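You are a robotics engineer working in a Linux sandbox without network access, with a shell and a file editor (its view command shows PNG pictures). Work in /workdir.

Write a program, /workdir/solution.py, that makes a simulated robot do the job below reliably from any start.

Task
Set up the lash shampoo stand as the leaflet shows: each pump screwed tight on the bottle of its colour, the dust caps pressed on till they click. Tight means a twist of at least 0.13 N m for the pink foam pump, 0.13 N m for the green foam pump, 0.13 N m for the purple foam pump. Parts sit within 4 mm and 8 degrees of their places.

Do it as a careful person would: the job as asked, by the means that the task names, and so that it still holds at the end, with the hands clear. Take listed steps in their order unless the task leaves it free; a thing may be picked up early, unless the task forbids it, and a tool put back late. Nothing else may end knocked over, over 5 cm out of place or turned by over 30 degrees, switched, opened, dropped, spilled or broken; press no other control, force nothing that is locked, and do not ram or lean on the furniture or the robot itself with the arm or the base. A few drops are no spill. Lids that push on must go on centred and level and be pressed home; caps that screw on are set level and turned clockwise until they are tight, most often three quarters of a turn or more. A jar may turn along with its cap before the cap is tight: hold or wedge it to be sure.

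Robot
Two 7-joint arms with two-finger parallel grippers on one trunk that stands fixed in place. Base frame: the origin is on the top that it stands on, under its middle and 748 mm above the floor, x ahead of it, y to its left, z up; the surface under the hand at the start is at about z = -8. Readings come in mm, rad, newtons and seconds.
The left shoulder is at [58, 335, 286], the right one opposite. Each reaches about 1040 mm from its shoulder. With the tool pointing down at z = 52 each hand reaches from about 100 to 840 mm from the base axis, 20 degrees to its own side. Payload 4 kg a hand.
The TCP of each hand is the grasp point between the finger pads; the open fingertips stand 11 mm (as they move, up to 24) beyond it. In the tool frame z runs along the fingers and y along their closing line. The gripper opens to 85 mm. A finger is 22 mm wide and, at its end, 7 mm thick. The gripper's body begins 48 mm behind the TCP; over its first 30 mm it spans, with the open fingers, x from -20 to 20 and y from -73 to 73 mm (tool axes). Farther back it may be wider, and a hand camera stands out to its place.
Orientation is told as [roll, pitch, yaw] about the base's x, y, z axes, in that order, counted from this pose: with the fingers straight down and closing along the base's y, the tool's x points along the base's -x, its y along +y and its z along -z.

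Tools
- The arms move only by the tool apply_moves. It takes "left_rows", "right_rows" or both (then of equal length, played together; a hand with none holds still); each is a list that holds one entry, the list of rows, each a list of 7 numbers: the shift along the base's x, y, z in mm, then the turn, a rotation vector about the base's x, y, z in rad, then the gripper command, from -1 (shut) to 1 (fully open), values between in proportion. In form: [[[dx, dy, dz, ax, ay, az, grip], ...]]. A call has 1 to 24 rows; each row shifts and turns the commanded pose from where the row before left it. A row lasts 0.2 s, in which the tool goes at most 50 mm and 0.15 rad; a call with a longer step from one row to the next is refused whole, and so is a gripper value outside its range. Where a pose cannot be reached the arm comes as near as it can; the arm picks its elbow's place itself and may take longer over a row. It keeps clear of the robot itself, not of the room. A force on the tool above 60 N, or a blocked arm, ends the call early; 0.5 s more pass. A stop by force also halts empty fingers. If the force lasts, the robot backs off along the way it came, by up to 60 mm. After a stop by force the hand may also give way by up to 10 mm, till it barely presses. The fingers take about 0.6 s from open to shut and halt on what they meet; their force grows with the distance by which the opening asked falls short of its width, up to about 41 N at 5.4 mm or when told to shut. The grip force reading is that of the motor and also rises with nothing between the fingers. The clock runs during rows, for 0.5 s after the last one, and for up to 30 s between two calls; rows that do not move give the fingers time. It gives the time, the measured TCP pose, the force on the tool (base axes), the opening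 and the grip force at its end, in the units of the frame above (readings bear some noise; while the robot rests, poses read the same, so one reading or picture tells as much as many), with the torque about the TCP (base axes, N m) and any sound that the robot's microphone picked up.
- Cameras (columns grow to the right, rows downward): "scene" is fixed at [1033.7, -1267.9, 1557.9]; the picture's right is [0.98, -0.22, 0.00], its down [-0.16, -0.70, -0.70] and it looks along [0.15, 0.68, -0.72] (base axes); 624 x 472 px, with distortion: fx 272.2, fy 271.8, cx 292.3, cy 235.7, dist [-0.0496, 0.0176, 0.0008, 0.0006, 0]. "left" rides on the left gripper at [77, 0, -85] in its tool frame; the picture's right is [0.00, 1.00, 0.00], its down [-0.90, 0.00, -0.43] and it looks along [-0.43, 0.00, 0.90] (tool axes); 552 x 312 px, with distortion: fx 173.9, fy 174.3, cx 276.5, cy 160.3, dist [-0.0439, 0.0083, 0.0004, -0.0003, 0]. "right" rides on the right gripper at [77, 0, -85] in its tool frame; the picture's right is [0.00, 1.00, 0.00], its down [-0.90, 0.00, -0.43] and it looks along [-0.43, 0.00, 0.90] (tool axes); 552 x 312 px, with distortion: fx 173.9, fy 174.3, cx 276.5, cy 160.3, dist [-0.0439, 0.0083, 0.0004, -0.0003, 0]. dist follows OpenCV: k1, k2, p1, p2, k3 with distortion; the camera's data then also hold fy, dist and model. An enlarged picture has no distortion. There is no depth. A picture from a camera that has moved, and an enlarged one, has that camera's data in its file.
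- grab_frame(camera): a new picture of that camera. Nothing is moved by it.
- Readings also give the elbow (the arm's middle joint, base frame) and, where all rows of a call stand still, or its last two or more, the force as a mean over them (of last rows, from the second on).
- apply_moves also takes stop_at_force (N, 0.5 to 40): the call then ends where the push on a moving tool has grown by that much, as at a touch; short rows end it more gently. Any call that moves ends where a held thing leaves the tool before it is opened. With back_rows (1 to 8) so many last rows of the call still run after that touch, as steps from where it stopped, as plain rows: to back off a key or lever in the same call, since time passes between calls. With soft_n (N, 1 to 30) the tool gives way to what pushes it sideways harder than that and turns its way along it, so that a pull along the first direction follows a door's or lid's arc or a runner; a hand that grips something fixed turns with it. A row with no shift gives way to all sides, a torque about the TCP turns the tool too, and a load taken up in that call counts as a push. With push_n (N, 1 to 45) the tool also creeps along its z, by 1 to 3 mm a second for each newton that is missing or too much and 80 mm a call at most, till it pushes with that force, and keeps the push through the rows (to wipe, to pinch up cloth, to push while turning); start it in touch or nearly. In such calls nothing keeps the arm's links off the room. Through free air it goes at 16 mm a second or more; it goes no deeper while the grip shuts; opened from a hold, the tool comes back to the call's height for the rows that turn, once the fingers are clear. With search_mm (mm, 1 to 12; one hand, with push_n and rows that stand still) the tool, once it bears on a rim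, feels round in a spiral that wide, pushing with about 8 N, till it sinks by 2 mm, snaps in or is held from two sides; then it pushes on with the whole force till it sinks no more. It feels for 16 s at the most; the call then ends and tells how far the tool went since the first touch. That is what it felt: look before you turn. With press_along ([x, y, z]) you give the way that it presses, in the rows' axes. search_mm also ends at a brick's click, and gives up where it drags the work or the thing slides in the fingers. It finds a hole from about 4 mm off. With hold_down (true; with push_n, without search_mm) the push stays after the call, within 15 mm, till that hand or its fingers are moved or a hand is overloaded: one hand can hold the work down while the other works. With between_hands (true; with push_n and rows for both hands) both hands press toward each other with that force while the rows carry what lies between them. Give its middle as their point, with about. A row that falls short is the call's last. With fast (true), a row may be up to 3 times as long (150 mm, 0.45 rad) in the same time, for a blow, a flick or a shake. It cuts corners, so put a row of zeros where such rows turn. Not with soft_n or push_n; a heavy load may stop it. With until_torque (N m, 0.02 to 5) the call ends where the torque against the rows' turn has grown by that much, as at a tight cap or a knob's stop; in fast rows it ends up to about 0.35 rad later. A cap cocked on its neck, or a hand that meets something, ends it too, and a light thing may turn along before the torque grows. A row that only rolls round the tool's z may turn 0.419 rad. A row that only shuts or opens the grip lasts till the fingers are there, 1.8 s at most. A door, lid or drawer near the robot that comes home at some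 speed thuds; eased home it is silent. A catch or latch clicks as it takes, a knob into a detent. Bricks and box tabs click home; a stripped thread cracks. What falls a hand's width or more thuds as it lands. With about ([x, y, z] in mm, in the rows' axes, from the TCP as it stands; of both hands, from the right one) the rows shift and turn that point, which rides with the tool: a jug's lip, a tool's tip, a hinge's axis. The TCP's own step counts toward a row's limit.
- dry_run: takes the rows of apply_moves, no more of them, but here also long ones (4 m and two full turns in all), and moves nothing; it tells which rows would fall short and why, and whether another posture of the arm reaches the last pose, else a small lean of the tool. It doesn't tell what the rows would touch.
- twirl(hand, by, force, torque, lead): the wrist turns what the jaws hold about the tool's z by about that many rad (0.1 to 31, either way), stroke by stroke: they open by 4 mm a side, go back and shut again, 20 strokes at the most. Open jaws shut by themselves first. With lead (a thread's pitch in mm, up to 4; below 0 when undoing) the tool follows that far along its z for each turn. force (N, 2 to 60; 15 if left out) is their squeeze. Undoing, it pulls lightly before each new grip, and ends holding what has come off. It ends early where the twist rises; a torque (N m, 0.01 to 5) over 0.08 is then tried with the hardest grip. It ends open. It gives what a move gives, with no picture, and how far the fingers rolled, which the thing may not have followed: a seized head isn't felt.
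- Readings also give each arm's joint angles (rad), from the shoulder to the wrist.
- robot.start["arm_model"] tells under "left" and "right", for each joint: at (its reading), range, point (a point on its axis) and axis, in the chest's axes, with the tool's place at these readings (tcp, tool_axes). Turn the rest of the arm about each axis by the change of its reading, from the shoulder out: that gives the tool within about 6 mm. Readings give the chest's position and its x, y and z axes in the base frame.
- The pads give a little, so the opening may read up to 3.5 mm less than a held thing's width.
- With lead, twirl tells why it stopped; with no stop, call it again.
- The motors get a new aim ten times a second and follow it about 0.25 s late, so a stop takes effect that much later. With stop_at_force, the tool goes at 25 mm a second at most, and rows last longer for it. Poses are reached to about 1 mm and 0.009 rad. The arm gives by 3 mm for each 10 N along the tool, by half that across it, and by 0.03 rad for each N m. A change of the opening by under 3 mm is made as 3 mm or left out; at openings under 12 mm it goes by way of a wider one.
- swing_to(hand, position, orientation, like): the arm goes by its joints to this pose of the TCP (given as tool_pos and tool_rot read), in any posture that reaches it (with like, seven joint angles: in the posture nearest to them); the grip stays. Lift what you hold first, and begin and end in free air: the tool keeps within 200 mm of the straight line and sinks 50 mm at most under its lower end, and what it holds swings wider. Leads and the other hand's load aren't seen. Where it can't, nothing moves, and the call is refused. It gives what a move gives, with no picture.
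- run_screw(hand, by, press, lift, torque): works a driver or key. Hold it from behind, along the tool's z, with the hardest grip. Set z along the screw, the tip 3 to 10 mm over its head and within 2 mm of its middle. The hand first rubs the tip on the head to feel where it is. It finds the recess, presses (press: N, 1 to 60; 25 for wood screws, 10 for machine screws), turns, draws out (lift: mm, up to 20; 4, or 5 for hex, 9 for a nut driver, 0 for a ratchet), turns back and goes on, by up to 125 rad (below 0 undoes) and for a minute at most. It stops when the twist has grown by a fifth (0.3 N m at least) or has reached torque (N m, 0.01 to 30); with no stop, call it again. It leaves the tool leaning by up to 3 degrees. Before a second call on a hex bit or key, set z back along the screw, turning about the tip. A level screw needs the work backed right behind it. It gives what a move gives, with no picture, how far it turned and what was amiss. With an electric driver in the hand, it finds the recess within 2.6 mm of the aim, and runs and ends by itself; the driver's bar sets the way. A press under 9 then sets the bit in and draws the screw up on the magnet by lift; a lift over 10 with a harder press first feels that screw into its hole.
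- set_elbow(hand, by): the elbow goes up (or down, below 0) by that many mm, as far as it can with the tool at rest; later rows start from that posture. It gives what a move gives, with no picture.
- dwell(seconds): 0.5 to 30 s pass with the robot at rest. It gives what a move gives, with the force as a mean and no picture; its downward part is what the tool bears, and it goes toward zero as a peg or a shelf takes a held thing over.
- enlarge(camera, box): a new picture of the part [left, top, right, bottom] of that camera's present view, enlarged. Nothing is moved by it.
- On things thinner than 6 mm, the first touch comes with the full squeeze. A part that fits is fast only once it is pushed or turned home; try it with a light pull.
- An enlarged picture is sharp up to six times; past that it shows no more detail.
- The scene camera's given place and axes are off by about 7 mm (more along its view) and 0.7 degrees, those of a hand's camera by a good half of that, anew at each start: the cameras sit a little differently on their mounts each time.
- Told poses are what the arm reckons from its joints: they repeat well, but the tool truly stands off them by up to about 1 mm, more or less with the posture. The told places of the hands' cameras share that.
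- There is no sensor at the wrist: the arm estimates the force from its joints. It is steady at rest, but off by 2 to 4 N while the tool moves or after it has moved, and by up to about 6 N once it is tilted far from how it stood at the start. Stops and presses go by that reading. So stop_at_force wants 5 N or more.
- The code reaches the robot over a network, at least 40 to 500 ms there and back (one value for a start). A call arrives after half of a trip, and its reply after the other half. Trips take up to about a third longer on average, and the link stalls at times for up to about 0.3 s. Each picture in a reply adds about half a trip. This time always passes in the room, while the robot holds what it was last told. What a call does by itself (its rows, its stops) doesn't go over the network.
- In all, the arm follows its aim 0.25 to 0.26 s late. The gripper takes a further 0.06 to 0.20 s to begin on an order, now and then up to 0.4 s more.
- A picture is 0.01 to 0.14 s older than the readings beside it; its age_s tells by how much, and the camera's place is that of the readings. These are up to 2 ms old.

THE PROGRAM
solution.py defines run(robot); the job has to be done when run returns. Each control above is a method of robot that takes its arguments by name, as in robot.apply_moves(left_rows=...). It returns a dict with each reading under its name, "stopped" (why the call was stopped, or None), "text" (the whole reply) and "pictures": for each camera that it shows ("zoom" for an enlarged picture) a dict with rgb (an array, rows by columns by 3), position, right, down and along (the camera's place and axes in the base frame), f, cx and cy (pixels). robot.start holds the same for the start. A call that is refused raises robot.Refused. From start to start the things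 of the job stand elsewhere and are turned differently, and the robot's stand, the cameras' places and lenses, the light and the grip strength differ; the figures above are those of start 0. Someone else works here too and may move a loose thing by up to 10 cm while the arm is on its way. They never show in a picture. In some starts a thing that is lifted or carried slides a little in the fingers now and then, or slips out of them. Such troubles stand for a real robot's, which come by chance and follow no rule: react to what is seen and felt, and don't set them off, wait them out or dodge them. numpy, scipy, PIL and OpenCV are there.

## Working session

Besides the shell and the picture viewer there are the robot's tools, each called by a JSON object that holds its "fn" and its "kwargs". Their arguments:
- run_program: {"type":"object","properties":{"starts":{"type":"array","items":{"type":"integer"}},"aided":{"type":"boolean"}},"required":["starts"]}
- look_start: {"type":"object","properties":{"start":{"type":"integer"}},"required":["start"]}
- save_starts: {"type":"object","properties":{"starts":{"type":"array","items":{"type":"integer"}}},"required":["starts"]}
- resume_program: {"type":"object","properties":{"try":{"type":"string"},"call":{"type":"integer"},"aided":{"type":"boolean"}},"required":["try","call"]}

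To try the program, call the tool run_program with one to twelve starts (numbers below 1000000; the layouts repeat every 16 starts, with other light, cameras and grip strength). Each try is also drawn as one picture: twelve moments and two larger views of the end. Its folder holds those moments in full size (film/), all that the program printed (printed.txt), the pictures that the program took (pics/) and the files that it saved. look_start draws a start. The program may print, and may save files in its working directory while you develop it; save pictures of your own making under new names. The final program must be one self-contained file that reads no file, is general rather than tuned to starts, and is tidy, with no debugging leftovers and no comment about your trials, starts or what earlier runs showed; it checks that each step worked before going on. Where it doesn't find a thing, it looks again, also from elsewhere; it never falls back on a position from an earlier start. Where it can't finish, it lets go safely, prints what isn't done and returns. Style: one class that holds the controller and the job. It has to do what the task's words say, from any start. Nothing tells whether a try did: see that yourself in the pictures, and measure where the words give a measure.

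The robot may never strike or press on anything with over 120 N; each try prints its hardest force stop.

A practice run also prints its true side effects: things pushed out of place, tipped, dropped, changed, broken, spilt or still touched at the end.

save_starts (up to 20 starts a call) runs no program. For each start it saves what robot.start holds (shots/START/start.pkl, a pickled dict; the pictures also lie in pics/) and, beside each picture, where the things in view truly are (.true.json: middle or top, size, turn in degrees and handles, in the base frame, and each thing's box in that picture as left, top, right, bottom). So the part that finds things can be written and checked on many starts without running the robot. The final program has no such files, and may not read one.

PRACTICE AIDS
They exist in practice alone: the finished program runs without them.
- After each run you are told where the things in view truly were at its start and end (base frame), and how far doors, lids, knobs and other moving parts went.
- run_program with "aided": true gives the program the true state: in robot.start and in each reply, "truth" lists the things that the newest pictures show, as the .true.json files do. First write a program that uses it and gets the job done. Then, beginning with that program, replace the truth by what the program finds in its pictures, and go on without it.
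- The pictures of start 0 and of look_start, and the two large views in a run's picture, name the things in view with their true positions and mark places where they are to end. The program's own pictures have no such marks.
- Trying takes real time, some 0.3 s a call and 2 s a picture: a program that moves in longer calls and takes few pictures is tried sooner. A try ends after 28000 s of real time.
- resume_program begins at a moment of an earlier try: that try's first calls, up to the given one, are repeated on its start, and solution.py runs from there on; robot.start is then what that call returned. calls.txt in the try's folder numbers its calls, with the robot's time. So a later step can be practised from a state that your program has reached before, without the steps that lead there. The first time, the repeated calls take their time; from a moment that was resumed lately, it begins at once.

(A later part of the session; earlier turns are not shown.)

{"fn": "run_program", "kwargs": {"starts": [68,69,71,79,72,65,67,73,66], "aided": true}}

```text
start 68: the program ran to its end; ended at 1658 s after 1037 calls; force stops 0; side effects: none; picture: runs/034_start68/film.png
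truly, at the start (base frame, mm): foamer stand middle [514.0, 90.0, 14.0], turned -112.0 degrees; pink foamer bottle middle [531.0, -129.0, 51.0], turned 40.0 degrees; green foamer bottle middle [473.0, -237.0, 51.0], turned 85.0 degrees; purple foamer bottle middle [530.0, -298.0, 51.0], turned -151.0 degrees; cleansing brush middle [433.0, -226.0, 53.0], turned 82.0 degrees; cleansing brush middle [445.0, -147.0, 53.0], turned 82.0 degrees; pink foam pump middle [537.0, 360.0, 22.0], turned 23.0 degrees; clear dust cap middle [649.0, 330.0, 21.0], turned 59.0 degrees; green foam pump middle [557.0, 437.0, 22.0], turned 44.0 degrees; clear dust cap middle [661.0, 403.0, 21.0], turned -93.0 degrees; purple foam pump middle [446.0, 321.0, 31.0], turned 86.0 degrees; clear dust cap middle [664.0, 475.0, 21.0], turned -88.0 degrees; blonde brow powder case lid middle [412.0, 872.0, 130.0], turned to -0.0 degrees (shut 0.0, open 105.0); blonde brow powder case middle [411.0, 872.0, 123.0], turned 84.0 degrees; rose blush compact lid middle [550.0, 858.0, 133.0], turned to -0.0 degrees (shut 0.0, open 105.0); lash shampoo stand leaflet middle [252.0, 198.0, 130.0], turned 84.0 degrees
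truly, at the end (base frame, mm): foamer stand middle [479.0, 106.0, 14.0], turned -96.0 degrees; pink foamer bottle middle [498.0, 172.0, 53.0], turned -45.0 degrees; green foamer bottle middle [491.0, 106.0, 53.0], turned 173.0 degrees; purple foamer bottle middle [486.0, 37.0, 53.0], turned -141.0 degrees; cleansing brush middle [455.0, 144.0, 55.0], turned -103.0 degrees; cleansing brush middle [448.0, 76.0, 55.0], turned 117.0 degrees; pink foam pump middle [498.0, 172.0, 75.0], turned -121.0 degrees; clear dust cap middle [486.0, 37.0, 121.0], turned 42.0 degrees; green foam pump middle [491.0, 106.0, 75.0], turned 16.0 degrees; clear dust cap middle [498.0, 172.0, 121.0], turned -158.0 degrees; purple foam pump middle [486.0, 37.0, 75.0], turned 35.0 degrees; clear dust cap middle [491.0, 106.0, 121.0], turned -158.0 degrees; pink staff t-shirt middle [47.0, 564.0, 46.0], its own corners (two of the hem, then the upper outer ends) [[141.0, 563.0, 6.0], [35.0, 546.0, 4.0], [140.0, 684.0, 14.0], [110.0, 498.0, 4.0]], the middle of its top edge [-60.0, 607.0, 7.0], 12% lying open; pump tray middle [557.0, 420.0, 39.0], turned 84.0 degrees; blonde brow powder case lid middle [412.0, 872.0, 130.0], turned to -0.0 degrees (shut 0.0, open 105.0); blonde brow powder case middle [411.0, 872.0, 123.0], turned 84.0 degrees
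truly, parts that move: blonde brow powder case lid turns from 0 (shut) to 105 (open) degrees: -0 at the start, -0 to -0 on the way, -0 at the end; rose blush compact lid turns from 0 (shut) to 105 (open) degrees: -0 at the start, -0 to -0 on the way, -0 at the end; nude eye palette lid turns from 0 (shut) to 105 (open) degrees: 95.3 at the start, 95.3 to 95.3 on the way, 95.3 at the end
The stand is set up. setbacks 2 MB 361

start 69: the program ran to its end; ended at 1575 s after 1073 calls; force stops 0; side effects: none; picture: runs/034_start69/film.png
truly, at the start (base frame, mm): foamer stand middle [592.0, 127.0, 14.0], turned -92.0 degrees; pink foamer bottle middle [561.0, -91.0, 51.0], turned 90.0 degrees; green foamer bottle middle [638.0, -258.0, 51.0], turned -104.0 degrees; purple foamer bottle middle [553.0, -270.0, 51.0], turned -80.0 degrees; cleansing brush middle [489.0, -204.0, 53.0], turned 83.0 degrees; cleansing brush middle [499.0, -124.0, 53.0], turned 83.0 degrees; pink foam pump middle [601.0, 374.0, 22.0], turned 85.0 degrees; clear dust cap middle [652.0, 335.0, 21.0], turned 75.0 degrees; green foam pump middle [621.0, 444.0, 22.0], turned 135.0 degrees; clear dust cap middle [707.0, 344.0, 21.0], turned -110.0 degrees; purple foam pump middle [487.0, 473.0, 22.0], turned 18.0 degrees; clear dust cap middle [742.0, 457.0, 21.0], turned 113.0 degrees; bottle tray middle [553.0, -171.0, 13.0], turned 83.0 degrees; lash shampoo stand leaflet middle [289.0, 92.0, 131.0], turned 88.0 degrees; pump tray middle [612.0, 420.0, 39.0], turned 75.0 degrees
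truly, at the end (base frame, mm): foamer stand middle [593.0, 125.0, 14.0], turned -92.0 degrees; pink foamer bottle middle [609.0, 194.0, 53.0], turned 74.0 degrees; green foamer bottle middle [606.0, 125.0, 53.0], turned 11.0 degrees; purple foamer bottle middle [604.0, 56.0, 53.0], turned -48.0 degrees; cleansing brush middle [566.0, 160.0, 55.0], turned -171.0 degrees; cleansing brush middle [564.0, 93.0, 55.0], turned -177.0 degrees; pink foam pump middle [609.0, 194.0, 75.0], turned -17.0 degrees; clear dust cap middle [609.0, 194.0, 121.0], turned 56.0 degrees; green foam pump middle [606.0, 125.0, 75.0], turned 12.0 degrees; clear dust cap middle [606.0, 125.0, 121.0], turned -125.0 degrees; purple foam pump middle [604.0, 56.0, 75.0], turned 17.0 degrees; clear dust cap middle [604.0, 56.0, 121.0], turned 60.0 degrees; pink staff t-shirt middle [88.0, 550.0, 47.0], its own corners (two of the hem, then the upper outer ends) [[182.0, 548.0, 6.0], [76.0, 532.0, 4.0], [181.0, 670.0, 15.0], [151.0, 483.0, 4.0]], the middle of its top edge [-19.0, 593.0, 8.0], 12% lying open; linen tub middle [82.0, 573.0, 40.0], turned 84.0 degrees; blonde brow powder case lid middle [454.0, 857.0, 130.0], turned to -0.0 degrees (shut 0.0, open 105.0); blonde brow powder case middle [453.0, 857.0, 123.0], turned 84.0 degrees
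truly, parts that move: blonde brow powder case lid turns from 0 (shut) to 105 (open) degrees: -0 at the start, -0 to -0 on the way, -0 at the end; rose blush compact lid turns from 0 (shut) to 105 (open) degrees: -0 at the start, -0 to -0 on the way, -0 at the end; nude eye palette lid turns from 0 (shut) to 105 (open) degrees: 99.1 at the start, 99.1 to 99.1 on the way, 99.1 at the end
The stand is set up. setbacks 0 MB 341

start 71: the program ran to its end; ended at 1774 s after 1092 calls; force stops 0; side effects: none; picture: runs/034_start71/film.png
truly, at the start (base frame, mm): foamer stand middle [606.0, 344.0, 12.0], turned -165.0 degrees; pink foamer bottle middle [627.0, 55.0, 50.0], turned 38.0 degrees; green foamer bottle middle [606.0, -58.0, 50.0], turned -9.0 degrees; purple foamer bottle middle [525.0, 112.0, 50.0], turned -58.0 degrees; cleansing brush middle [574.0, 5.0, 51.0], turned 87.0 degrees; cleansing brush middle [578.0, 84.0, 51.0], turned 87.0 degrees; pink foam pump middle [439.0, 712.0, 20.0], turned 44.0 degrees; clear dust cap middle [591.0, 564.0, 19.0], turned 57.0 degrees; green foam pump middle [535.0, 627.0, 21.0], turned 13.0 degrees; clear dust cap middle [647.0, 639.0, 19.0], turned 75.0 degrees; purple foam pump middle [521.0, 427.0, 21.0], turned -138.0 degrees; clear dust cap middle [585.0, 645.0, 19.0], turned 4.0 degrees; lash shampoo stand leaflet middle [292.0, 184.0, 129.0], turned 100.0 degrees; pump tray middle [561.0, 624.0, 37.0], turned 98.0 degrees; bottle tray middle [636.0, 42.0, 11.0], turned 87.0 degrees
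truly, at the end (base frame, mm): foamer stand middle [611.0, 342.0, 12.0], turned -162.0 degrees; pink foamer bottle middle [680.0, 352.0, 52.0], turned -14.0 degrees; green foamer bottle middle [615.0, 330.0, 52.0], turned 72.0 degrees; purple foamer bottle middle [551.0, 309.0, 52.0], turned -19.0 degrees; cleansing brush middle [635.0, 379.0, 53.0], turned -73.0 degrees; cleansing brush middle [570.0, 359.0, 53.0], turned -72.0 degrees; pink foam pump middle [680.0, 352.0, 74.0], turned -88.0 degrees; clear dust cap middle [680.0, 352.0, 119.0], turned 58.0 degrees; green foam pump middle [615.0, 330.0, 74.0], turned -86.0 degrees; clear dust cap middle [615.0, 330.0, 119.0], turned 15.0 degrees; purple foam pump middle [551.0, 309.0, 74.0], turned -124.0 degrees; clear dust cap middle [551.0, 309.0, 119.0], turned -63.0 degrees; pump tray middle [558.0, 623.0, 37.0], turned 98.0 degrees; lash shampoo stand leaflet middle [292.0, 184.0, 129.0], turned 100.0 degrees
truly, parts that move: blonde brow powder case lid turns from 0 (shut) to 105 (open) degrees: -0 at the start, -0 to -0 on the way, -0 at the end; rose blush compact lid turns from 0 (shut) to 105 (open) degrees: -0 at the start, -0 to -0 on the way, -0 at the end; nude eye palette lid turns from 0 (shut) to 105 (open) degrees: 99.1 at the start, 99.1 to 99.1 on the way, 99.1 at the end
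The stand is set up. setbacks 3 MB 336

start 79: the program ran to its end; ended at 1507 s after 1058 calls; force stops 0; side effects: none; picture: runs/034_start79/film.png
truly, at the start (base frame, mm): foamer stand middle [652.0, 202.0, 7.0], turned 132.0 degrees; pink foamer bottle middle [554.0, -63.0, 44.0], turned 8.0 degrees; green foamer bottle middle [806.0, -116.0, 44.0], turned -40.0 degrees; purple foamer bottle middle [763.0, -25.0, 44.0], turned -26.0 degrees; cleansing brush middle [637.0, -170.0, 46.0], turned 104.0 degrees; cleansing brush middle [618.0, -92.0, 46.0], turned 104.0 degrees; pink foam pump middle [474.0, 532.0, 15.0], turned -59.0 degrees; clear dust cap middle [651.0, 408.0, 14.0], turned 137.0 degrees; green foam pump middle [609.0, 519.0, 15.0], turned -28.0 degrees; clear dust cap middle [726.0, 450.0, 14.0], turned 17.0 degrees; purple foam pump middle [514.0, 390.0, 23.0], turned 45.0 degrees; clear dust cap middle [669.0, 577.0, 14.0], turned 91.0 degrees; lash shampoo stand leaflet middle [338.0, 170.0, 124.0], turned 88.0 degrees; pump tray middle [610.0, 503.0, 32.0], turned 91.0 degrees; bottle tray middle [686.0, -117.0, 6.0], turned 104.0 degrees
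truly, at the end (base frame, mm): foamer stand middle [653.0, 202.0, 7.0], turned 132.0 degrees; pink foamer bottle middle [690.0, 143.0, 46.0], turned 39.0 degrees; green foamer bottle middle [645.0, 194.0, 46.0], turned -73.0 degrees; purple foamer bottle middle [600.0, 245.0, 46.0], turned 0.0 degrees; cleansing brush middle [651.0, 247.0, 48.0], turned 58.0 degrees; cleansing brush middle [697.0, 195.0, 48.0], turned 49.0 degrees; pink foam pump middle [690.0, 143.0, 68.0], turned 6.0 degrees; clear dust cap middle [645.0, 194.0, 114.0], turned 134.0 degrees; green foam pump middle [645.0, 194.0, 68.0], turned -83.0 degrees; clear dust cap middle [690.0, 143.0, 114.0], turned -23.0 degrees; purple foam pump middle [600.0, 245.0, 68.0], turned 20.0 degrees; clear dust cap middle [600.0, 245.0, 114.0], turned 21.0 degrees; pink staff t-shirt middle [75.0, 554.0, 40.0], its own corners (two of the hem, then the upper outer ends) [[168.0, 571.0, -1.0], [66.0, 534.0, -3.0], [143.0, 690.0, 8.0], [150.0, 501.0, -3.0]], the middle of its top edge [-38.0, 576.0, 1.0], 12% lying open; linen tub middle [65.0, 576.0, 33.0], turned 95.0 degrees; pump tray middle [610.0, 503.0, 32.0], turned 91.0 degrees
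truly, parts that move: blonde brow powder case lid turns from 0 (shut) to 105 (open) degrees: -0 at the start, -0 to -0 on the way, -0 at the end; rose blush compact lid turns from 0 (shut) to 105 (open) degrees: -0 at the start, -0 to -0 on the way, -0 at the end; nude eye palette lid turns from 0 (shut) to 105 (open) degrees: 98.4 at the start, 98.4 to 98.4 on the way, 98.4 at the end
The stand is set up. setbacks 1 MB 338

start 72: the program ran to its end; ended at 2493 s after 1439 calls; force stops 0; side effects: none; picture: runs/034_start72/film.png
truly, at the start (base frame, mm): foamer stand middle [434.0, 21.0, 8.0], turned 105.0 degrees; pink foamer bottle middle [305.0, -201.0, 45.0], turned 37.0 degrees; green foamer bottle middle [142.0, -154.0, 45.0], turned 24.0 degrees; purple foamer bottle middle [289.0, -328.0, 45.0], turned 51.0 degrees; cleansing brush middle [173.0, -201.0, 47.0], turned 52.0 degrees; cleansing brush middle [223.0, -138.0, 47.0], turned 52.0 degrees; pink foam pump middle [617.0, 290.0, 16.0], turned -40.0 degrees; clear dust cap middle [624.0, 125.0, 15.0], turned 61.0 degrees; green foam pump middle [656.0, 251.0, 16.0], turned -4.0 degrees; clear dust cap middle [622.0, 24.0, 9.0], turned 139.0 degrees; purple foam pump middle [781.0, 145.0, 23.0], turned 177.0 degrees; clear dust cap middle [736.0, 171.0, 15.0], turned -17.0 degrees; lash shampoo stand leaflet middle [260.0, 207.0, 124.0], turned 44.0 degrees; bottle tray middle [245.0, -207.0, 7.0], turned 52.0 degrees; pump tray middle [663.0, 226.0, 33.0], turned 51.0 degrees
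truly, at the end (base frame, mm): foamer stand middle [434.0, 20.0, 8.0], turned 104.0 degrees; pink foamer bottle middle [439.0, -49.0, 47.0], turned 24.0 degrees; green foamer bottle middle [423.0, 17.0, 47.0], turned 9.0 degrees; purple foamer bottle middle [406.0, 83.0, 47.0], turned 107.0 degrees; cleansing brush middle [470.0, -5.0, 49.0], turned -79.0 degrees; cleansing brush middle [453.0, 60.0, 49.0], turned -63.0 degrees; pink foam pump middle [439.0, -49.0, 69.0], turned 125.0 degrees; clear dust cap middle [439.0, -49.0, 114.0], turned 16.0 degrees; green foam pump middle [423.0, 17.0, 69.0], turned 60.0 degrees; clear dust cap middle [423.0, 17.0, 114.0], turned 88.0 degrees; purple foam pump middle [406.0, 83.0, 69.0], turned -73.0 degrees; clear dust cap middle [406.0, 83.0, 114.0], turned -15.0 degrees; pink staff t-shirt middle [324.0, 651.0, 40.0], its own corners (two of the hem, then the upper outer ends) [[397.0, 592.0, 0.0], [303.0, 645.0, -2.0], [471.0, 689.0, 8.0], [333.0, 560.0, -2.0]], the middle of its top edge [266.0, 751.0, 1.0], 12% lying open; linen tub middle [334.0, 673.0, 34.0], turned 46.0 degrees; lash shampoo stand leaflet middle [260.0, 207.0, 124.0], turned 44.0 degrees
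truly, parts that move: blonde brow powder case lid turns from 0 (shut) to 105 (open) degrees: -0 at the start, -0 to -0 on the way, -0 at the end; rose blush compact lid turns from 0 (shut) to 105 (open) degrees: 13.5 at the start, 13.5 to 13.5 on the way, 13.5 at the end; nude eye palette lid turns from 0 (shut) to 105 (open) degrees: 95.5 at the start, 95.5 to 95.5 on the way, 95.5 at the end
The stand is set up. setbacks 2 MB 344

start 65: the program ran to its end; ended at 1996 s after 1393 calls; force stops 0; side effects: none; picture: runs/034_start65/film.png
truly, at the start (base frame, mm): foamer stand middle [489.0, -35.0, 11.0], turned 59.0 degrees; pink foamer bottle middle [155.0, -199.0, 48.0], turned 99.0 degrees; green foamer bottle middle [265.0, -316.0, 48.0], turned 75.0 degrees; purple foamer bottle middle [377.0, -270.0, 48.0], turned 168.0 degrees; cleansing brush middle [221.0, -186.0, 50.0], turned 41.0 degrees; cleansing brush middle [282.0, -134.0, 50.0], turned 41.0 degrees; pink foam pump middle [783.0, 295.0, 13.0], turned 122.0 degrees; clear dust cap middle [675.0, 140.0, 18.0], turned -30.0 degrees; green foam pump middle [660.0, 258.0, 27.0], turned -84.0 degrees; clear dust cap middle [720.0, 98.0, 18.0], turned 145.0 degrees; purple foam pump middle [602.0, 108.0, 19.0], turned -54.0 degrees; clear dust cap middle [816.0, 165.0, 18.0], turned -150.0 degrees; lash shampoo stand leaflet middle [233.0, 162.0, 128.0], turned 41.0 degrees; bottle tray middle [291.0, -206.0, 10.0], turned 41.0 degrees; pump tray middle [695.0, 199.0, 36.0], turned 43.0 degrees
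truly, at the end (base frame, mm): foamer stand middle [489.0, -33.0, 11.0], turned 60.0 degrees; pink foamer bottle middle [445.0, -86.0, 50.0], turned 150.0 degrees; green foamer bottle middle [479.0, -27.0, 50.0], turned 68.0 degrees; purple foamer bottle middle [512.0, 31.0, 50.0], turned -145.0 degrees; cleansing brush middle [530.0, -18.0, 52.0], turned -25.0 degrees; cleansing brush middle [496.0, -76.0, 52.0], turned -35.0 degrees; pink foam pump middle [445.0, -86.0, 72.0], turned -123.0 degrees; clear dust cap middle [445.0, -86.0, 118.0], turned -81.0 degrees; green foam pump middle [479.0, -27.0, 72.0], turned -6.0 degrees; clear dust cap middle [479.0, -27.0, 118.0], turned 144.0 degrees; purple foam pump middle [512.0, 31.0, 72.0], turned -86.0 degrees; clear dust cap middle [512.0, 31.0, 118.0], turned 156.0 degrees; pink staff t-shirt middle [403.0, 641.0, 44.0], its own corners (two of the hem, then the upper outer ends) [[474.0, 579.0, 3.0], [382.0, 636.0, 1.0], [552.0, 672.0, 12.0], [408.0, 550.0, 1.0]], the middle of its top edge [351.0, 743.0, 5.0], 12% lying open; linen tub middle [414.0, 662.0, 37.0], turned 43.0 degrees
truly, parts that move: blonde brow powder case lid turns from 0 (shut) to 105 (open) degrees: -0 at the start, -0 to -0 on the way, -0 at the end; rose blush compact lid turns from 0 (shut) to 105 (open) degrees: -0 at the start, -0 to -0 on the way, -0 at the end; nude eye palette lid turns from 0 (shut) to 105 (open) degrees: 105 at the start, 105 to 105 on the way, 105 at the end
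The stand is set up. setbacks 1 MB 360

start 67: the program ran to its end; ended at 1759 s after 1084 calls; force stops 0; side effects: none; picture: runs/034_start67/film.png
truly, at the start (base frame, mm): foamer stand middle [446.0, 0.0, 7.0], turned -107.0 degrees; pink foamer bottle middle [197.0, -209.0, 45.0], turned 83.0 degrees; green foamer bottle middle [367.0, -289.0, 45.0], turned 144.0 degrees; purple foamer bottle middle [330.0, -402.0, 45.0], turned -145.0 degrees; cleansing brush middle [236.0, -250.0, 46.0], turned 45.0 degrees; cleansing brush middle [292.0, -193.0, 46.0], turned 45.0 degrees; pink foam pump middle [736.0, 315.0, 10.0], turned 79.0 degrees; clear dust cap middle [683.0, 63.0, 14.0], turned -33.0 degrees; green foam pump middle [642.0, 166.0, 16.0], turned -111.0 degrees; clear dust cap middle [743.0, 162.0, 14.0], turned -13.0 degrees; purple foam pump middle [510.0, 211.0, 16.0], turned 7.0 degrees; clear dust cap middle [756.0, 220.0, 14.0], turned 52.0 degrees; pump tray middle [664.0, 200.0, 32.0], turned 52.0 degrees; lash shampoo stand leaflet middle [281.0, 132.0, 124.0], turned 52.0 degrees; bottle tray middle [306.0, -264.0, 6.0], turned 45.0 degrees
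truly, at the end (base frame, mm): foamer stand middle [446.0, 0.0, 7.0], turned -108.0 degrees; pink foamer bottle middle [478.0, 60.0, 47.0], turned 130.0 degrees; green foamer bottle middle [458.0, -4.0, 47.0], turned 142.0 degrees; purple foamer bottle middle [437.0, -69.0, 47.0], turned -57.0 degrees; cleansing brush middle [408.0, -23.0, 48.0], turned 80.0 degrees; cleansing brush middle [429.0, 41.0, 48.0], turned -20.0 degrees; pink foam pump middle [478.0, 60.0, 69.0], turned -91.0 degrees; clear dust cap middle [478.0, 60.0, 114.0], turned -22.0 degrees; green foam pump middle [458.0, -4.0, 69.0], turned 16.0 degrees; clear dust cap middle [458.0, -4.0, 114.0], turned -73.0 degrees; purple foam pump middle [437.0, -69.0, 69.0], turned -33.0 degrees; clear dust cap middle [437.0, -69.0, 114.0], turned 29.0 degrees; pink staff t-shirt middle [337.0, 592.0, 40.0], its own corners (two of the hem, then the upper outer ends) [[415.0, 539.0, 0.0], [316.0, 584.0, -2.0], [480.0, 641.0, 8.0], [353.0, 502.0, -3.0]], the middle of its top edge [271.0, 687.0, 1.0], 12% lying open; linen tub middle [344.0, 615.0, 34.0], turned 51.0 degrees; bottle tray middle [306.0, -264.0, 6.0], turned 45.0 degrees
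truly, parts that move: blonde brow powder case lid turns from 0 (shut) to 105 (open) degrees: -0 at the start, -0 to -0 on the way, -0 at the end; rose blush compact lid turns from 0 (shut) to 105 (open) degrees: -0 at the start, -0 to -0 on the way, -0 at the end; nude eye palette lid turns from 0 (shut) to 105 (open) degrees: 100.9 at the start, 100.9 to 100.9 on the way, 100.9 at the end
The stand is set up. setbacks 0 MB 340

start 73: the program ran to its end; ended at 1451 s after 1051 calls; force stops 0; side effects: none; picture: runs/034_start73/film.png
truly, at the start (base frame, mm): foamer stand middle [492.0, 14.0, 10.0], turned 141.0 degrees; pink foamer bottle middle [318.0, -132.0, 47.0], turned 17.0 degrees; green foamer bottle middle [212.0, -183.0, 47.0], turned -58.0 degrees; purple foamer bottle middle [435.0, -265.0, 47.0], turned 25.0 degrees; cleansing brush middle [238.0, -242.0, 49.0], turned 56.0 degrees; cleansing brush middle [284.0, -176.0, 49.0], turned 56.0 degrees; pink foam pump middle [715.0, 328.0, 18.0], turned 164.0 degrees; clear dust cap middle [709.0, 104.0, 17.0], turned 52.0 degrees; green foam pump middle [649.0, 217.0, 18.0], turned 134.0 degrees; clear dust cap middle [765.0, 184.0, 17.0], turned -136.0 degrees; purple foam pump middle [531.0, 233.0, 18.0], turned 18.0 degrees; clear dust cap middle [765.0, 255.0, 17.0], turned 55.0 degrees; pump tray middle [678.0, 253.0, 35.0], turned 52.0 degrees; lash shampoo stand leaflet middle [244.0, 154.0, 126.0], turned 54.0 degrees; bottle tray middle [310.0, -243.0, 9.0], turned 56.0 degrees
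truly, at the end (base frame, mm): foamer stand middle [495.0, 15.0, 10.0], turned 141.0 degrees; pink foamer bottle middle [540.0, -39.0, 49.0], turned 39.0 degrees; green foamer bottle middle [488.0, 4.0, 49.0], turned -38.0 degrees; purple foamer bottle middle [435.0, 48.0, 49.0], turned -5.0 degrees; cleansing brush middle [540.0, 16.0, 51.0], turned 45.0 degrees; cleansing brush middle [485.0, 57.0, 51.0], turned -34.0 degrees; pink foam pump middle [541.0, -39.0, 71.0], turned -170.0 degrees; clear dust cap middle [435.0, 48.0, 116.0], turned -13.0 degrees; green foam pump middle [488.0, 4.0, 71.0], turned -155.0 degrees; clear dust cap middle [488.0, 4.0, 116.0], turned 158.0 degrees; purple foam pump middle [435.0, 48.0, 71.0], turned 111.0 degrees; clear dust cap middle [541.0, -39.0, 116.0], turned 36.0 degrees; pink staff t-shirt middle [317.0, 636.0, 42.0], its own corners (two of the hem, then the upper outer ends) [[395.0, 584.0, 2.0], [297.0, 628.0, 0.0], [460.0, 687.0, 10.0], [334.0, 546.0, 0.0]], the middle of its top edge [250.0, 730.0, 3.0], 12% lying open; linen tub middle [324.0, 659.0, 36.0], turned 52.0 degrees
truly, parts that move: blonde brow powder case lid turns from 0 (shut) to 105 (open) degrees: -0 at the start, -0 to -0 on the way, -0 at the end; rose blush compact lid turns from 0 (shut) to 105 (open) degrees: -0 at the start, -0 to -0 on the way, -0 at the end; nude eye palette lid turns from 0 (shut) to 105 (open) degrees: 105 at the start, 105 to 105 on the way, 105 at the end
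The stand is set up. setbacks 1 MB 341

start 66: the program ran to its end; ended at 1480 s after 981 calls; force stops 0; side effects: none; picture: runs/034_start66/film.png
truly, at the start (base frame, mm): foamer stand middle [495.0, -71.0, 10.0], turned -39.0 degrees; pink foamer bottle middle [345.0, -245.0, 47.0], turned -162.0 degrees; green foamer bottle middle [206.0, -334.0, 47.0], turned 145.0 degrees; purple foamer bottle middle [428.0, -294.0, 47.0], turned 52.0 degrees; cleansing brush middle [226.0, -291.0, 49.0], turned 45.0 degrees; cleansing brush middle [283.0, -234.0, 49.0], turned 45.0 degrees; pink foam pump middle [704.0, 288.0, 19.0], turned 79.0 degrees; clear dust cap middle [702.0, -31.0, 17.0], turned -81.0 degrees; green foam pump middle [605.0, 181.0, 18.0], turned -25.0 degrees; clear dust cap middle [754.0, 49.0, 17.0], turned 45.0 degrees; purple foam pump middle [619.0, 32.0, 18.0], turned 31.0 degrees; clear dust cap middle [833.0, 55.0, 17.0], turned 142.0 degrees; lash shampoo stand leaflet middle [298.0, 104.0, 126.0], turned 45.0 degrees; pump tray middle [712.0, 92.0, 35.0], turned 45.0 degrees; bottle tray middle [297.0, -305.0, 9.0], turned 45.0 degrees; pink staff t-shirt middle [422.0, 557.0, 42.0], its own corners (two of the hem, then the upper outer ends) [[492.0, 495.0, 2.0], [401.0, 552.0, 0.0], [571.0, 588.0, 10.0], [426.0, 466.0, 0.0]], the middle of its top edge [369.0, 659.0, 3.0], 12% lying open
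truly, at the end (base frame, mm): foamer stand middle [496.0, -72.0, 10.0], turned -39.0 degrees; pink foamer bottle middle [451.0, -18.0, 49.0], turned -128.0 degrees; green foamer bottle middle [504.0, -64.0, 49.0], turned -163.0 degrees; purple foamer bottle middle [557.0, -105.0, 49.0], turned 47.0 degrees; cleansing brush middle [226.0, -291.0, 49.0], turned 45.0 degrees; cleansing brush middle [283.0, -234.0, 49.0], turned 45.0 degrees; pink foam pump middle [451.0, -18.0, 71.0], turned -9.0 degrees; clear dust cap middle [451.0, -18.0, 117.0], turned -32.0 degrees; green foam pump middle [504.0, -63.0, 71.0], turned 59.0 degrees; clear dust cap middle [504.0, -63.0, 117.0], turned -10.0 degrees; purple foam pump middle [557.0, -105.0, 71.0], turned 140.0 degrees; clear dust cap middle [557.0, -105.0, 118.0], turned 86.0 degrees; pink staff t-shirt middle [422.0, 557.0, 42.0], its own corners (two of the hem, then the upper outer ends) [[492.0, 495.0, 2.0], [401.0, 552.0, 0.0], [571.0, 588.0, 10.0], [426.0, 466.0, 0.0]], the middle of its top edge [369.0, 659.0, 3.0], 12% lying open; linen tub middle [433.0, 579.0, 36.0], turned 43.0 degrees; bottle tray middle [297.0, -305.0, 9.0], turned 45.0 degrees
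truly, parts that move: blonde brow powder case lid turns from 0 (shut) to 105 (open) degrees: -0 at the start, -0 to -0 on the way, -0 at the end; rose blush compact lid turns from 0 (shut) to 105 (open) degrees: 17.2 at the start, 17.2 to 17.2 on the way, 17.2 at the end; nude eye palette lid turns from 0 (shut) to 105 (open) degrees: 99.3 at the start, 99.3 to 99.3 on the way, 99.3 at the end
Not done: brush, brush, cap. setbacks 9 MB 347
```

```bash
cd /workdir && for s in 68 69 71 79 72 65 67 73 66; do echo "== $s"; grep -n "Setback\|crack\|thud\|left the tool" runs/034_start$s/log.txt | cut -c1-220; done; grep -n "== install" runs/034_start66/log.txt
```

```text
== 68
86:Setback: the pink bottle did not go in.
268:[896 1428s cpu69]     ! ['stopped (left hand): the held thing left the tool'] [653.4, 331.1, 121.1] [2.3, 1.0, 4.0]
269:Setback: the cap slipped out of the fingers.
294:[954 1517s cpu73]     ! ['stopped in row 2 (left hand): the held thing left the tool'] [484.6, 38.1, 205.4] [0.5, 0.7, -0.9]
== 69
== 71
62:[226 332s cpu40]     ! ['stopped (left hand): the held thing left the tool'] [677.4, 280.2, 111.8] [-0.3, 5.1, 1.3]
63:Setback: the pink bottle slipped out of the fingers.
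231:Setback: the cap is no longer where it was.
299:[973 1599s cpu94]    ! ['stopped in row 4 (left hand): the held thing left the tool'] [522.6, 692.4, 77.6] [-1.5, -0.4, 0.6]
300:Setback: the cap slipped out of the fingers.
== 79
249:Setback: the cap did not click.
== 72
104:Setback: the pink pump is nowhere to be seen.
262:Setback: the cap is no longer where it was.
== 65
98:Setback: the green pump is nowhere to be seen.
== 67
230:[941 1518s cpu64]     ! ['stopped in row 4 (left hand): the held thing left the tool'] [458.1, -4.8, 155.5] [-1.1, -0.5, 1.3]
252:[990 1590s cpu65]     ! ['stopped in row 2 (left hand): the held thing left the tool'] [436.9, -69.2, 204.0] [-0.8, -0.1, 0.4]
== 73
142:[564 799s cpu48]     ! ['stopped in row 1 (left hand): the held thing left the tool'] [539.7, -37.6, 130.5] [-2.4, -0.2, 1.5]
147:[608 840s cpu48]     ! ['stopped in row 1 (left hand): the held thing left the tool'] [539.3, -37.4, 130.3] [-1.6, -2.2, 1.1]
217:Setback: the cap did not click.
== 66
245:Setback: the cap did not click.
253:Setback: the cap did not click.
260:Setback: the cap did not click.
268:Setback: the cap did not click.
276:Setback: the cap did not click.
284:Setback: the cap did not click.
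292:Setback: the cap did not click.
300:Setback: the cap did not click.
307:Setback: the cap did not click.
14:[136 170s cpu37] == install pink bottle
31:[176 253s cpu40] == install purple bottle
47:[213 306s cpu42] == install green bottle
63:[252 363s cpu44] == install green pump
97:[392 607s cpu49] == install pink pump
141:[564 870s cpu57] == install purple pump
183:[720 1141s cpu69] == install cap
205:[767 1198s cpu71] == install cap
226:[815 1262s cpu72] == install cap
247:[860 1319s cpu73] == install cap
255:[875 1338s cpu73] == install cap
262:[889 1356s cpu73] == install cap
270:[904 1375s cpu73] == install cap
278:[919 1394s cpu74] == install cap
286:[934 1414s cpu74] == install cap
294:[949 1434s cpu74] == install cap
302:[964 1453s cpu74] == install cap
```

```bash
cd /workdir && tail -150 runs/034_start66/log.txt | cut -c1-200
```

```text
[623 973s cpu63]  hold slid 1.5 scores 0.24 0.26 w 36.4 err [-1.1  1.9 -1.3] tilt 0/0 yaw -39.0
[624 973s cpu64]  stand moved 1.1 score 0.52 err [ 0.3  0.8 -0.8] tilt 0/0 yaw -39.0
[624 973s cpu64] insert right
[628 981s cpu64]     ! ['stopped in row 13 (right hand): F'] [562.5, -113.2, 108.6] [-0.2, 1.0, 0.3]
[629 982s cpu64]     ! ['stopped in row 2 (right hand): F'] [562.7, -113.2, 108.6] [-0.6, 0.4, -0.4]
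[629 982s cpu64] let_go right
[632 986s cpu64] locate purple pump
[638 994s cpu64]  recognise purple pump 4.0 [636, 638] True 0.33 col 1.00 [ 556.6 -104.4   87.1] moved [1.1 0.2 1. ] err [-0.4  0.6 -0.4] tilt 0/0 yaw -39.0
[638 994s cpu64] screw purple pump
[645 1013s cpu67]  confirm 0.27 moved [1.1 0.3 1.7] err [-0.4  0.4 -0.1] tilt 0/0 yaw -39.0
[651 1021s cpu67]  jaws 30.0 38.8 74.5
[656 1032s cpu68]  team left 25 c3.8 {'hand': 'right', 'station': 55.0, 'width': 40.0, 'opening': 49.0, 'slant': np.float64(1.4311699866353502), 'side': 1, 'depth': 11, 'cost': 0.88}
[664 1048s cpu68]  stroke left 2.10/4.19 [ 556.9 -105.2  126. ] w 29.6 [-3.5, 1.7, 13.9] Mz -0.02
[673 1071s cpu68]  stroke left 2.10/4.19 [ 557.9 -104.7  122.7] w 28.8 [-3.4, 3.1, 12.8] Mz 0.17
[682 1087s cpu68]     ! ['stopped in row 6 (left hand): the torque grew by the amount asked'] [556.5, -103.9, 122.3] [-1.0, 0.3, -0.1]
[682 1087s cpu68]  stroke left 1.08/4.19 [ 556.5 -103.9  122.3] w 29.6 [-1.0, 0.3, -0.1] Mz 0.2
[692 1097s cpu68]  twist {} [-0.01, 0.03, 0.07, 0.08, 0.12, 0.25, 0.13] 0.13
[704 1109s cpu68]  twist {'push_n': 15.0} [0.77, 0.77, 1.0, 0.96, 1.28, 1.22, 1.08] 1.11
[706 1112s cpu68]  back_off
[713 1128s cpu68]  locate purple pump
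[720 1141s cpu68]   recognise purple pump 4.0 [718, 720] True 0.33 col 1.00 [ 557.1 -105.5   82.2] moved [ 1.5 -0.7  0. ] err [ 0.1  0.5 -0.3] tilt 0/0 yaw 139.0
[720 1141s cpu69] == install cap
[720 1141s cpu69] locate cap
[725 1149s cpu69]  recognise cap 4.0 [723, 725] True 0.37 col 1.00 [702.2 -30.   18.7] moved [ 0.7 -0.3 -1.1] err [ 0.2  1.  -1.7] tilt 0/0 yaw -81.0
[725 1149s cpu69] grasp right st21 sl12 side1 d10 c3.0 [ 0.  0. 45.]
[729 1154s cpu70] confirm 0.22 moved [ 0.2 -0.2 -0. ] err [ 0.4  0.8 -1.7] tilt 0/0 yaw -81.0
[735 1161s cpu70] jaws 30.5 34.4 24.9
[737 1162s cpu70] hold slid 1.7 scores 0.25 0.26 w 34.4 err [ 0.3  0.7 -0.2] tilt 1/0 yaw -81.0
[737 1162s cpu70] carry right
[741 1167s cpu70]  hold slid 1.2 scores 0.09 0.13 w 34.4 err [ 0.1  0.3 -0.7] tilt 0/1 yaw -31.0
[742 1167s cpu70]  stand moved 1.0 score 0.29 err [ 0.1  1.1 -0.8] tilt 0/0 yaw -39.0
[742 1167s cpu70] insert right
[746 1173s cpu70]     ! ['stopped in row 7 (right hand): F'] [450.2, -20.5, 130.8] [0.5, 0.7, 0.5]
[747 1174s cpu70]     ! ['stopped in row 2 (right hand): F'] [450.3, -20.6, 130.7] [0.0, 1.1, 0.0]
[747 1174s cpu70] let_go right
[750 1178s cpu70] locate cap
[755 1183s cpu70]  recognise cap 4.0 [753, 755] True 0.27 col 1.00 [450.9 -18.  120.2] moved [ 0.1  0.2 -0.6] err [-0.1  0.  -1.2] tilt 0/0 yaw -32.0
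[755 1183s cpu70] press_home cap
[758 1185s cpu70]  stand moved 0.5 score 0.33 err [ 0.1  0.8 -0.8] tilt 0/0 yaw -39.0
[762 1191s cpu70]     ! ['stopped in row 4 (right hand): F'] [451.8, -18.7, 159.0] [1.3, 1.4, 0.5]
[763 1192s cpu70]     ! ['stopped in row 1 (right hand): F'] [450.8, -19.2, 159.0] [1.2, 0.7, 0.6]
[764 1193s cpu70]     ! ['stopped in row 1 (right hand): F'] [451.0, -18.9, 159.0] [1.2, 0.4, 0.5]
[765 1195s cpu70]     ! ['heard: snap'] [452.1, -18.3, 157.1] [-5.9, -6.1, 42.5]
[767 1198s cpu71] == install cap
[767 1198s cpu71] locate cap
[772 1205s cpu71]  recognise cap 4.0 [770, 772] True 0.31 col 1.00 [753.9  50.   18.2] moved [-0.  -0.5 -1.8] err [-0.1  1.  -2.2] tilt 0/0 yaw 45.0
[772 1205s cpu71] grasp left st21 sl12 side1 d10 c3.3 [ 0.  0. 45.]
[780 1221s cpu71] confirm 0.36 moved [-0.6  0.5  0.2] err [-0.7  1.5 -2. ] tilt 0/0 yaw 45.0
[786 1228s cpu71] jaws 30.5 34.8 28.9
[788 1229s cpu71] hold slid 0.7 scores 0.20 0.20 w 34.8 err [-1.   1.  -1.5] tilt 0/0 yaw 45.0
[788 1229s cpu71] carry left
[792 1234s cpu72]  hold slid 0.5 scores 0.21 0.22 w 34.8 err [-0.8  1.1 -0.9] tilt 1/1 yaw -10.0
[793 1234s cpu72]  stand moved 0.9 score 0.48 err [-0.1  1.6 -0.8] tilt 0/0 yaw -39.0
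[793 1234s cpu72] insert left
[797 1240s cpu72]     ! ['stopped in row 7 (left hand): F'] [503.0, -60.0, 130.4] [-0.4, 1.9, 0.5]
[798 1241s cpu72]     ! ['stopped in row 2 (left hand): F'] [502.9, -59.8, 130.5] [0.0, 1.5, 0.1]
[798 1241s cpu72] let_go left
[801 1245s cpu72] locate cap
[806 1250s cpu72]  recognise cap 4.0 [804, 806] True 0.26 col 1.00 [504.  -62.  122.2] moved [ 0.6 -0.7  1.5] err [0.  1.  0.8] tilt 0/0 yaw -10.0
[806 1250s cpu72] press_home cap
[809 1252s cpu72]  stand moved 0.3 score 0.51 err [ 0.2  1.5 -0.8] tilt 0/0 yaw -39.0
[811 1256s cpu72]     ! ['stopped in row 4 (left hand): F'] [504.4, -62.0, 158.3] [-1.2, 1.6, 1.2]
[812 1257s cpu72]     ! ['stopped in row 1 (left hand): F'] [503.7, -61.4, 158.2] [0.3, 0.0, 0.1]
[813 1260s cpu72]     ! ['heard: snap'] [505.9, -64.4, 156.0] [-5.8, 7.6, 41.7]
[815 1262s cpu72] == install cap
[815 1262s cpu72] locate cap
[820 1272s cpu72]  recognise cap 4.0 [818, 820] True 0.42 col 1.00 [831.9  56.2  19.4] moved [-0.9  0.4  1.4] err [-1.1  1.2 -1. ] tilt 0/0 yaw 142.0
[820 1272s cpu72] grasp left st21 sl24 side1 d10 c3.5 [ 0.  0. 45.]
[824 1276s cpu72] confirm 0.26 moved [ 0.2 -0.5 -0. ] err [-0.9  0.6 -1. ] tilt 0/0 yaw 142.0
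[830 1283s cpu72] jaws 30.5 34.4 25.1
[832 1285s cpu72] hold slid 0.9 scores 0.33 0.33 w 34.4 err [-1.   1.5 -1.6] tilt 0/0 yaw 142.0
[832 1285s cpu72] carry left
[836 1289s cpu73]  hold slid 0.9 scores 0.08 0.15 w 34.4 err [ 0.6  1.9 -1.1] tilt 0/0 yaw 87.0
[837 1289s cpu73]  stand moved 0.3 score 0.39 err [-0.1  1.7 -0.8] tilt 0/0 yaw -39.0
[837 1289s cpu73] insert left
[841 1295s cpu73]     ! ['stopped in row 7 (left hand): F'] [555.5, -101.8, 130.9] [-1.1, 0.4, 0.5]
[842 1296s cpu73]     ! ['stopped in row 2 (left hand): F'] [555.7, -101.5, 130.9] [-1.4, 1.2, 1.3]
[842 1296s cpu73] let_go left
[845 1300s cpu73] locate cap
[850 1306s cpu73]  recognise cap 4.0 [848, 850] True 0.37 col 1.00 [ 557.5 -104.5  121. ] moved [0.7 0.2 1.6] err [ 0.6  1.4 -0.4] tilt 2/0 yaw 87.0
[850 1306s cpu73] press_home cap
[853 1310s cpu73]  stand moved 0.5 score 0.49 err [ 0.3  1.5 -0.8] tilt 0/0 yaw -39.0
[857 1315s cpu73]     ! ['stopped in row 4 (left hand): F'] [556.8, -104.5, 158.0] [-0.1, 1.6, 1.2]
Setback: the cap did not click.
[859 1317s cpu73] back_off
[860 1319s cpu73] == install cap
[860 1319s cpu73] locate cap
[865 1326s cpu73]  recognise cap 4.0 [863, 865] True 0.29 col 1.00 [ 556.6 -103.   121.5] moved [-0.   1.1  1.9] err [-0.4  2.   0.1] tilt 0/0 yaw 87.0
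[865 1326s cpu73] press_home cap
[868 1329s cpu73]  stand moved 0.3 score 0.52 err [ 0.1  1.4 -0.8] tilt 0/0 yaw -39.0
[872 1334s cpu73]     ! ['stopped in row 4 (left hand): F'] [555.9, -104.1, 158.0] [-0.8, -0.8, 1.1]
Setback: the cap did not click.
[874 1336s cpu73] back_off
[875 1338s cpu73] == install cap
[875 1338s cpu73] locate cap
[880 1344s cpu73]  recognise cap 4.0 [878, 880] True 0.28 col 1.00 [ 556.8 -102.7  121.7] moved [0.4 1.6 2.2] err [-0.2  2.3  0.3] tilt 0/0 yaw 87.0
[880 1344s cpu73] press_home cap
[883 1348s cpu73]  stand moved 0.2 score 0.53 err [ 0.3  1.3 -0.8] tilt 0/0 yaw -39.0
Setback: the cap did not click.
[888 1354s cpu73] back_off
[889 1356s cpu73] == install cap
[889 1356s cpu73] locate cap
[894 1362s cpu73]  recognise cap 4.0 [892, 894] True 0.30 col 1.00 [ 557.5 -104.3  121.1] moved [0.9 0.1 1.5] err [ 0.5  1.7 -0.3] tilt 0/0 yaw 87.0
[894 1362s cpu73] press_home cap
[897 1366s cpu73]  stand moved 0.3 score 0.52 err [ 0.5  1.1 -0.8] tilt 0/0 yaw -39.0
[901 1371s cpu73]     ! ['stopped in row 4 (left hand): F'] [556.5, -104.5, 158.0] [-1.9, -0.2, 0.5]
Setback: the cap did not click.
[903 1373s cpu73] back_off
[904 1375s cpu73] == install cap
[904 1375s cpu73] locate cap
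[909 1381s cpu74]  recognise cap 4.0 [907, 909] True 0.34 col 1.00 [ 557.3 -104.2  121.2] moved [0.5 0.4 1.6] err [ 0.1  1.9 -0.2] tilt 2/0 yaw 87.0
[909 1381s cpu74] press_home cap
[912 1385s cpu74]  stand moved 0.4 score 0.52 err [ 0.2  1.4 -0.8] tilt 0/0 yaw -39.0
[916 1390s cpu74]     ! ['stopped in row 4 (left hand): F'] [556.4, -104.0, 158.0] [-0.4, 0.6, 1.0]
Setback: the cap did not click.
[918 1392s cpu74] back_off
[919 1394s cpu74] == install cap
[919 1394s cpu74] locate cap
[924 1401s cpu74]  recognise cap 4.0 [922, 924] True 0.27 col 1.00 [ 557.6 -105.1  120.7] moved [ 1.1 -0.8  1.1] err [ 0.6  0.9 -0.7] tilt 0/0 yaw 87.0
[924 1401s cpu74] press_home cap
[927 1404s cpu74]  stand moved 0.1 score 0.49 err [ 0.2  1.4 -0.8] tilt 0/0 yaw -39.0
[931 1410s cpu74]     ! ['stopped in row 4 (left hand): F'] [556.9, -104.7, 157.9] [-1.4, 0.6, 1.0]
Setback: the cap did not click.
[933 1412s cpu74] back_off
[934 1414s cpu74] == install cap
[934 1414s cpu74] locate cap
[939 1421s cpu74]  recognise cap 4.0 [937, 939] True 0.29 col 1.00 [ 556.3 -104.4  121.1] moved [-0.1 -0.   1.5] err [ 0.3  1.6 -0.3] tilt 0/0 yaw 86.0
[939 1421s cpu74] press_home cap
[942 1424s cpu74]  stand moved 0.2 score 0.52 err [ 0.3  1.5 -0.8] tilt 0/0 yaw -39.0
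[946 1430s cpu74]     ! ['stopped in row 4 (left hand): F'] [556.2, -104.7, 158.0] [-0.5, 0.9, 0.8]
Setback: the cap did not click.
[948 1432s cpu74] back_off
[949 1434s cpu74] == install cap
[949 1434s cpu74] locate cap
[954 1440s cpu74]  recognise cap 4.0 [952, 954] True 0.34 col 1.00 [ 556.5 -103.3  121. ] moved [-0.1  0.9  1.5] err [-0.6  1.8 -0.4] tilt 2/0 yaw 86.0
[954 1440s cpu74] press_home cap
[957 1444s cpu74]  stand moved 0.3 score 0.54 err [ 0.5  1.4 -0.8] tilt 0/0 yaw -39.0
[961 1449s cpu74]     ! ['stopped in row 4 (left hand): F'] [557.2, -103.9, 157.9] [-0.6, -0.3, 0.7]
Setback: the cap did not click.
[963 1451s cpu74] back_off
[964 1453s cpu74] == install cap
[964 1453s cpu74] locate cap
[969 1459s cpu74]  recognise cap 4.0 [967, 969] True 0.30 col 1.00 [ 557.1 -103.5  121. ] moved [0.3 0.8 1.4] err [ 0.1  1.5 -0.4] tilt 0/0 yaw 86.0
[969 1459s cpu74] press_home cap
[972 1463s cpu74]  stand moved 0.3 score 0.54 err [ 0.3  1.2 -0.8] tilt 0/0 yaw -39.0
Setback: the cap did not click.
[977 1470s cpu74] back_off
[978 1471s cpu74] == clear_hand left
[981 1480s cpu74] == clear_hand right
Not done: brush, brush, cap.
```

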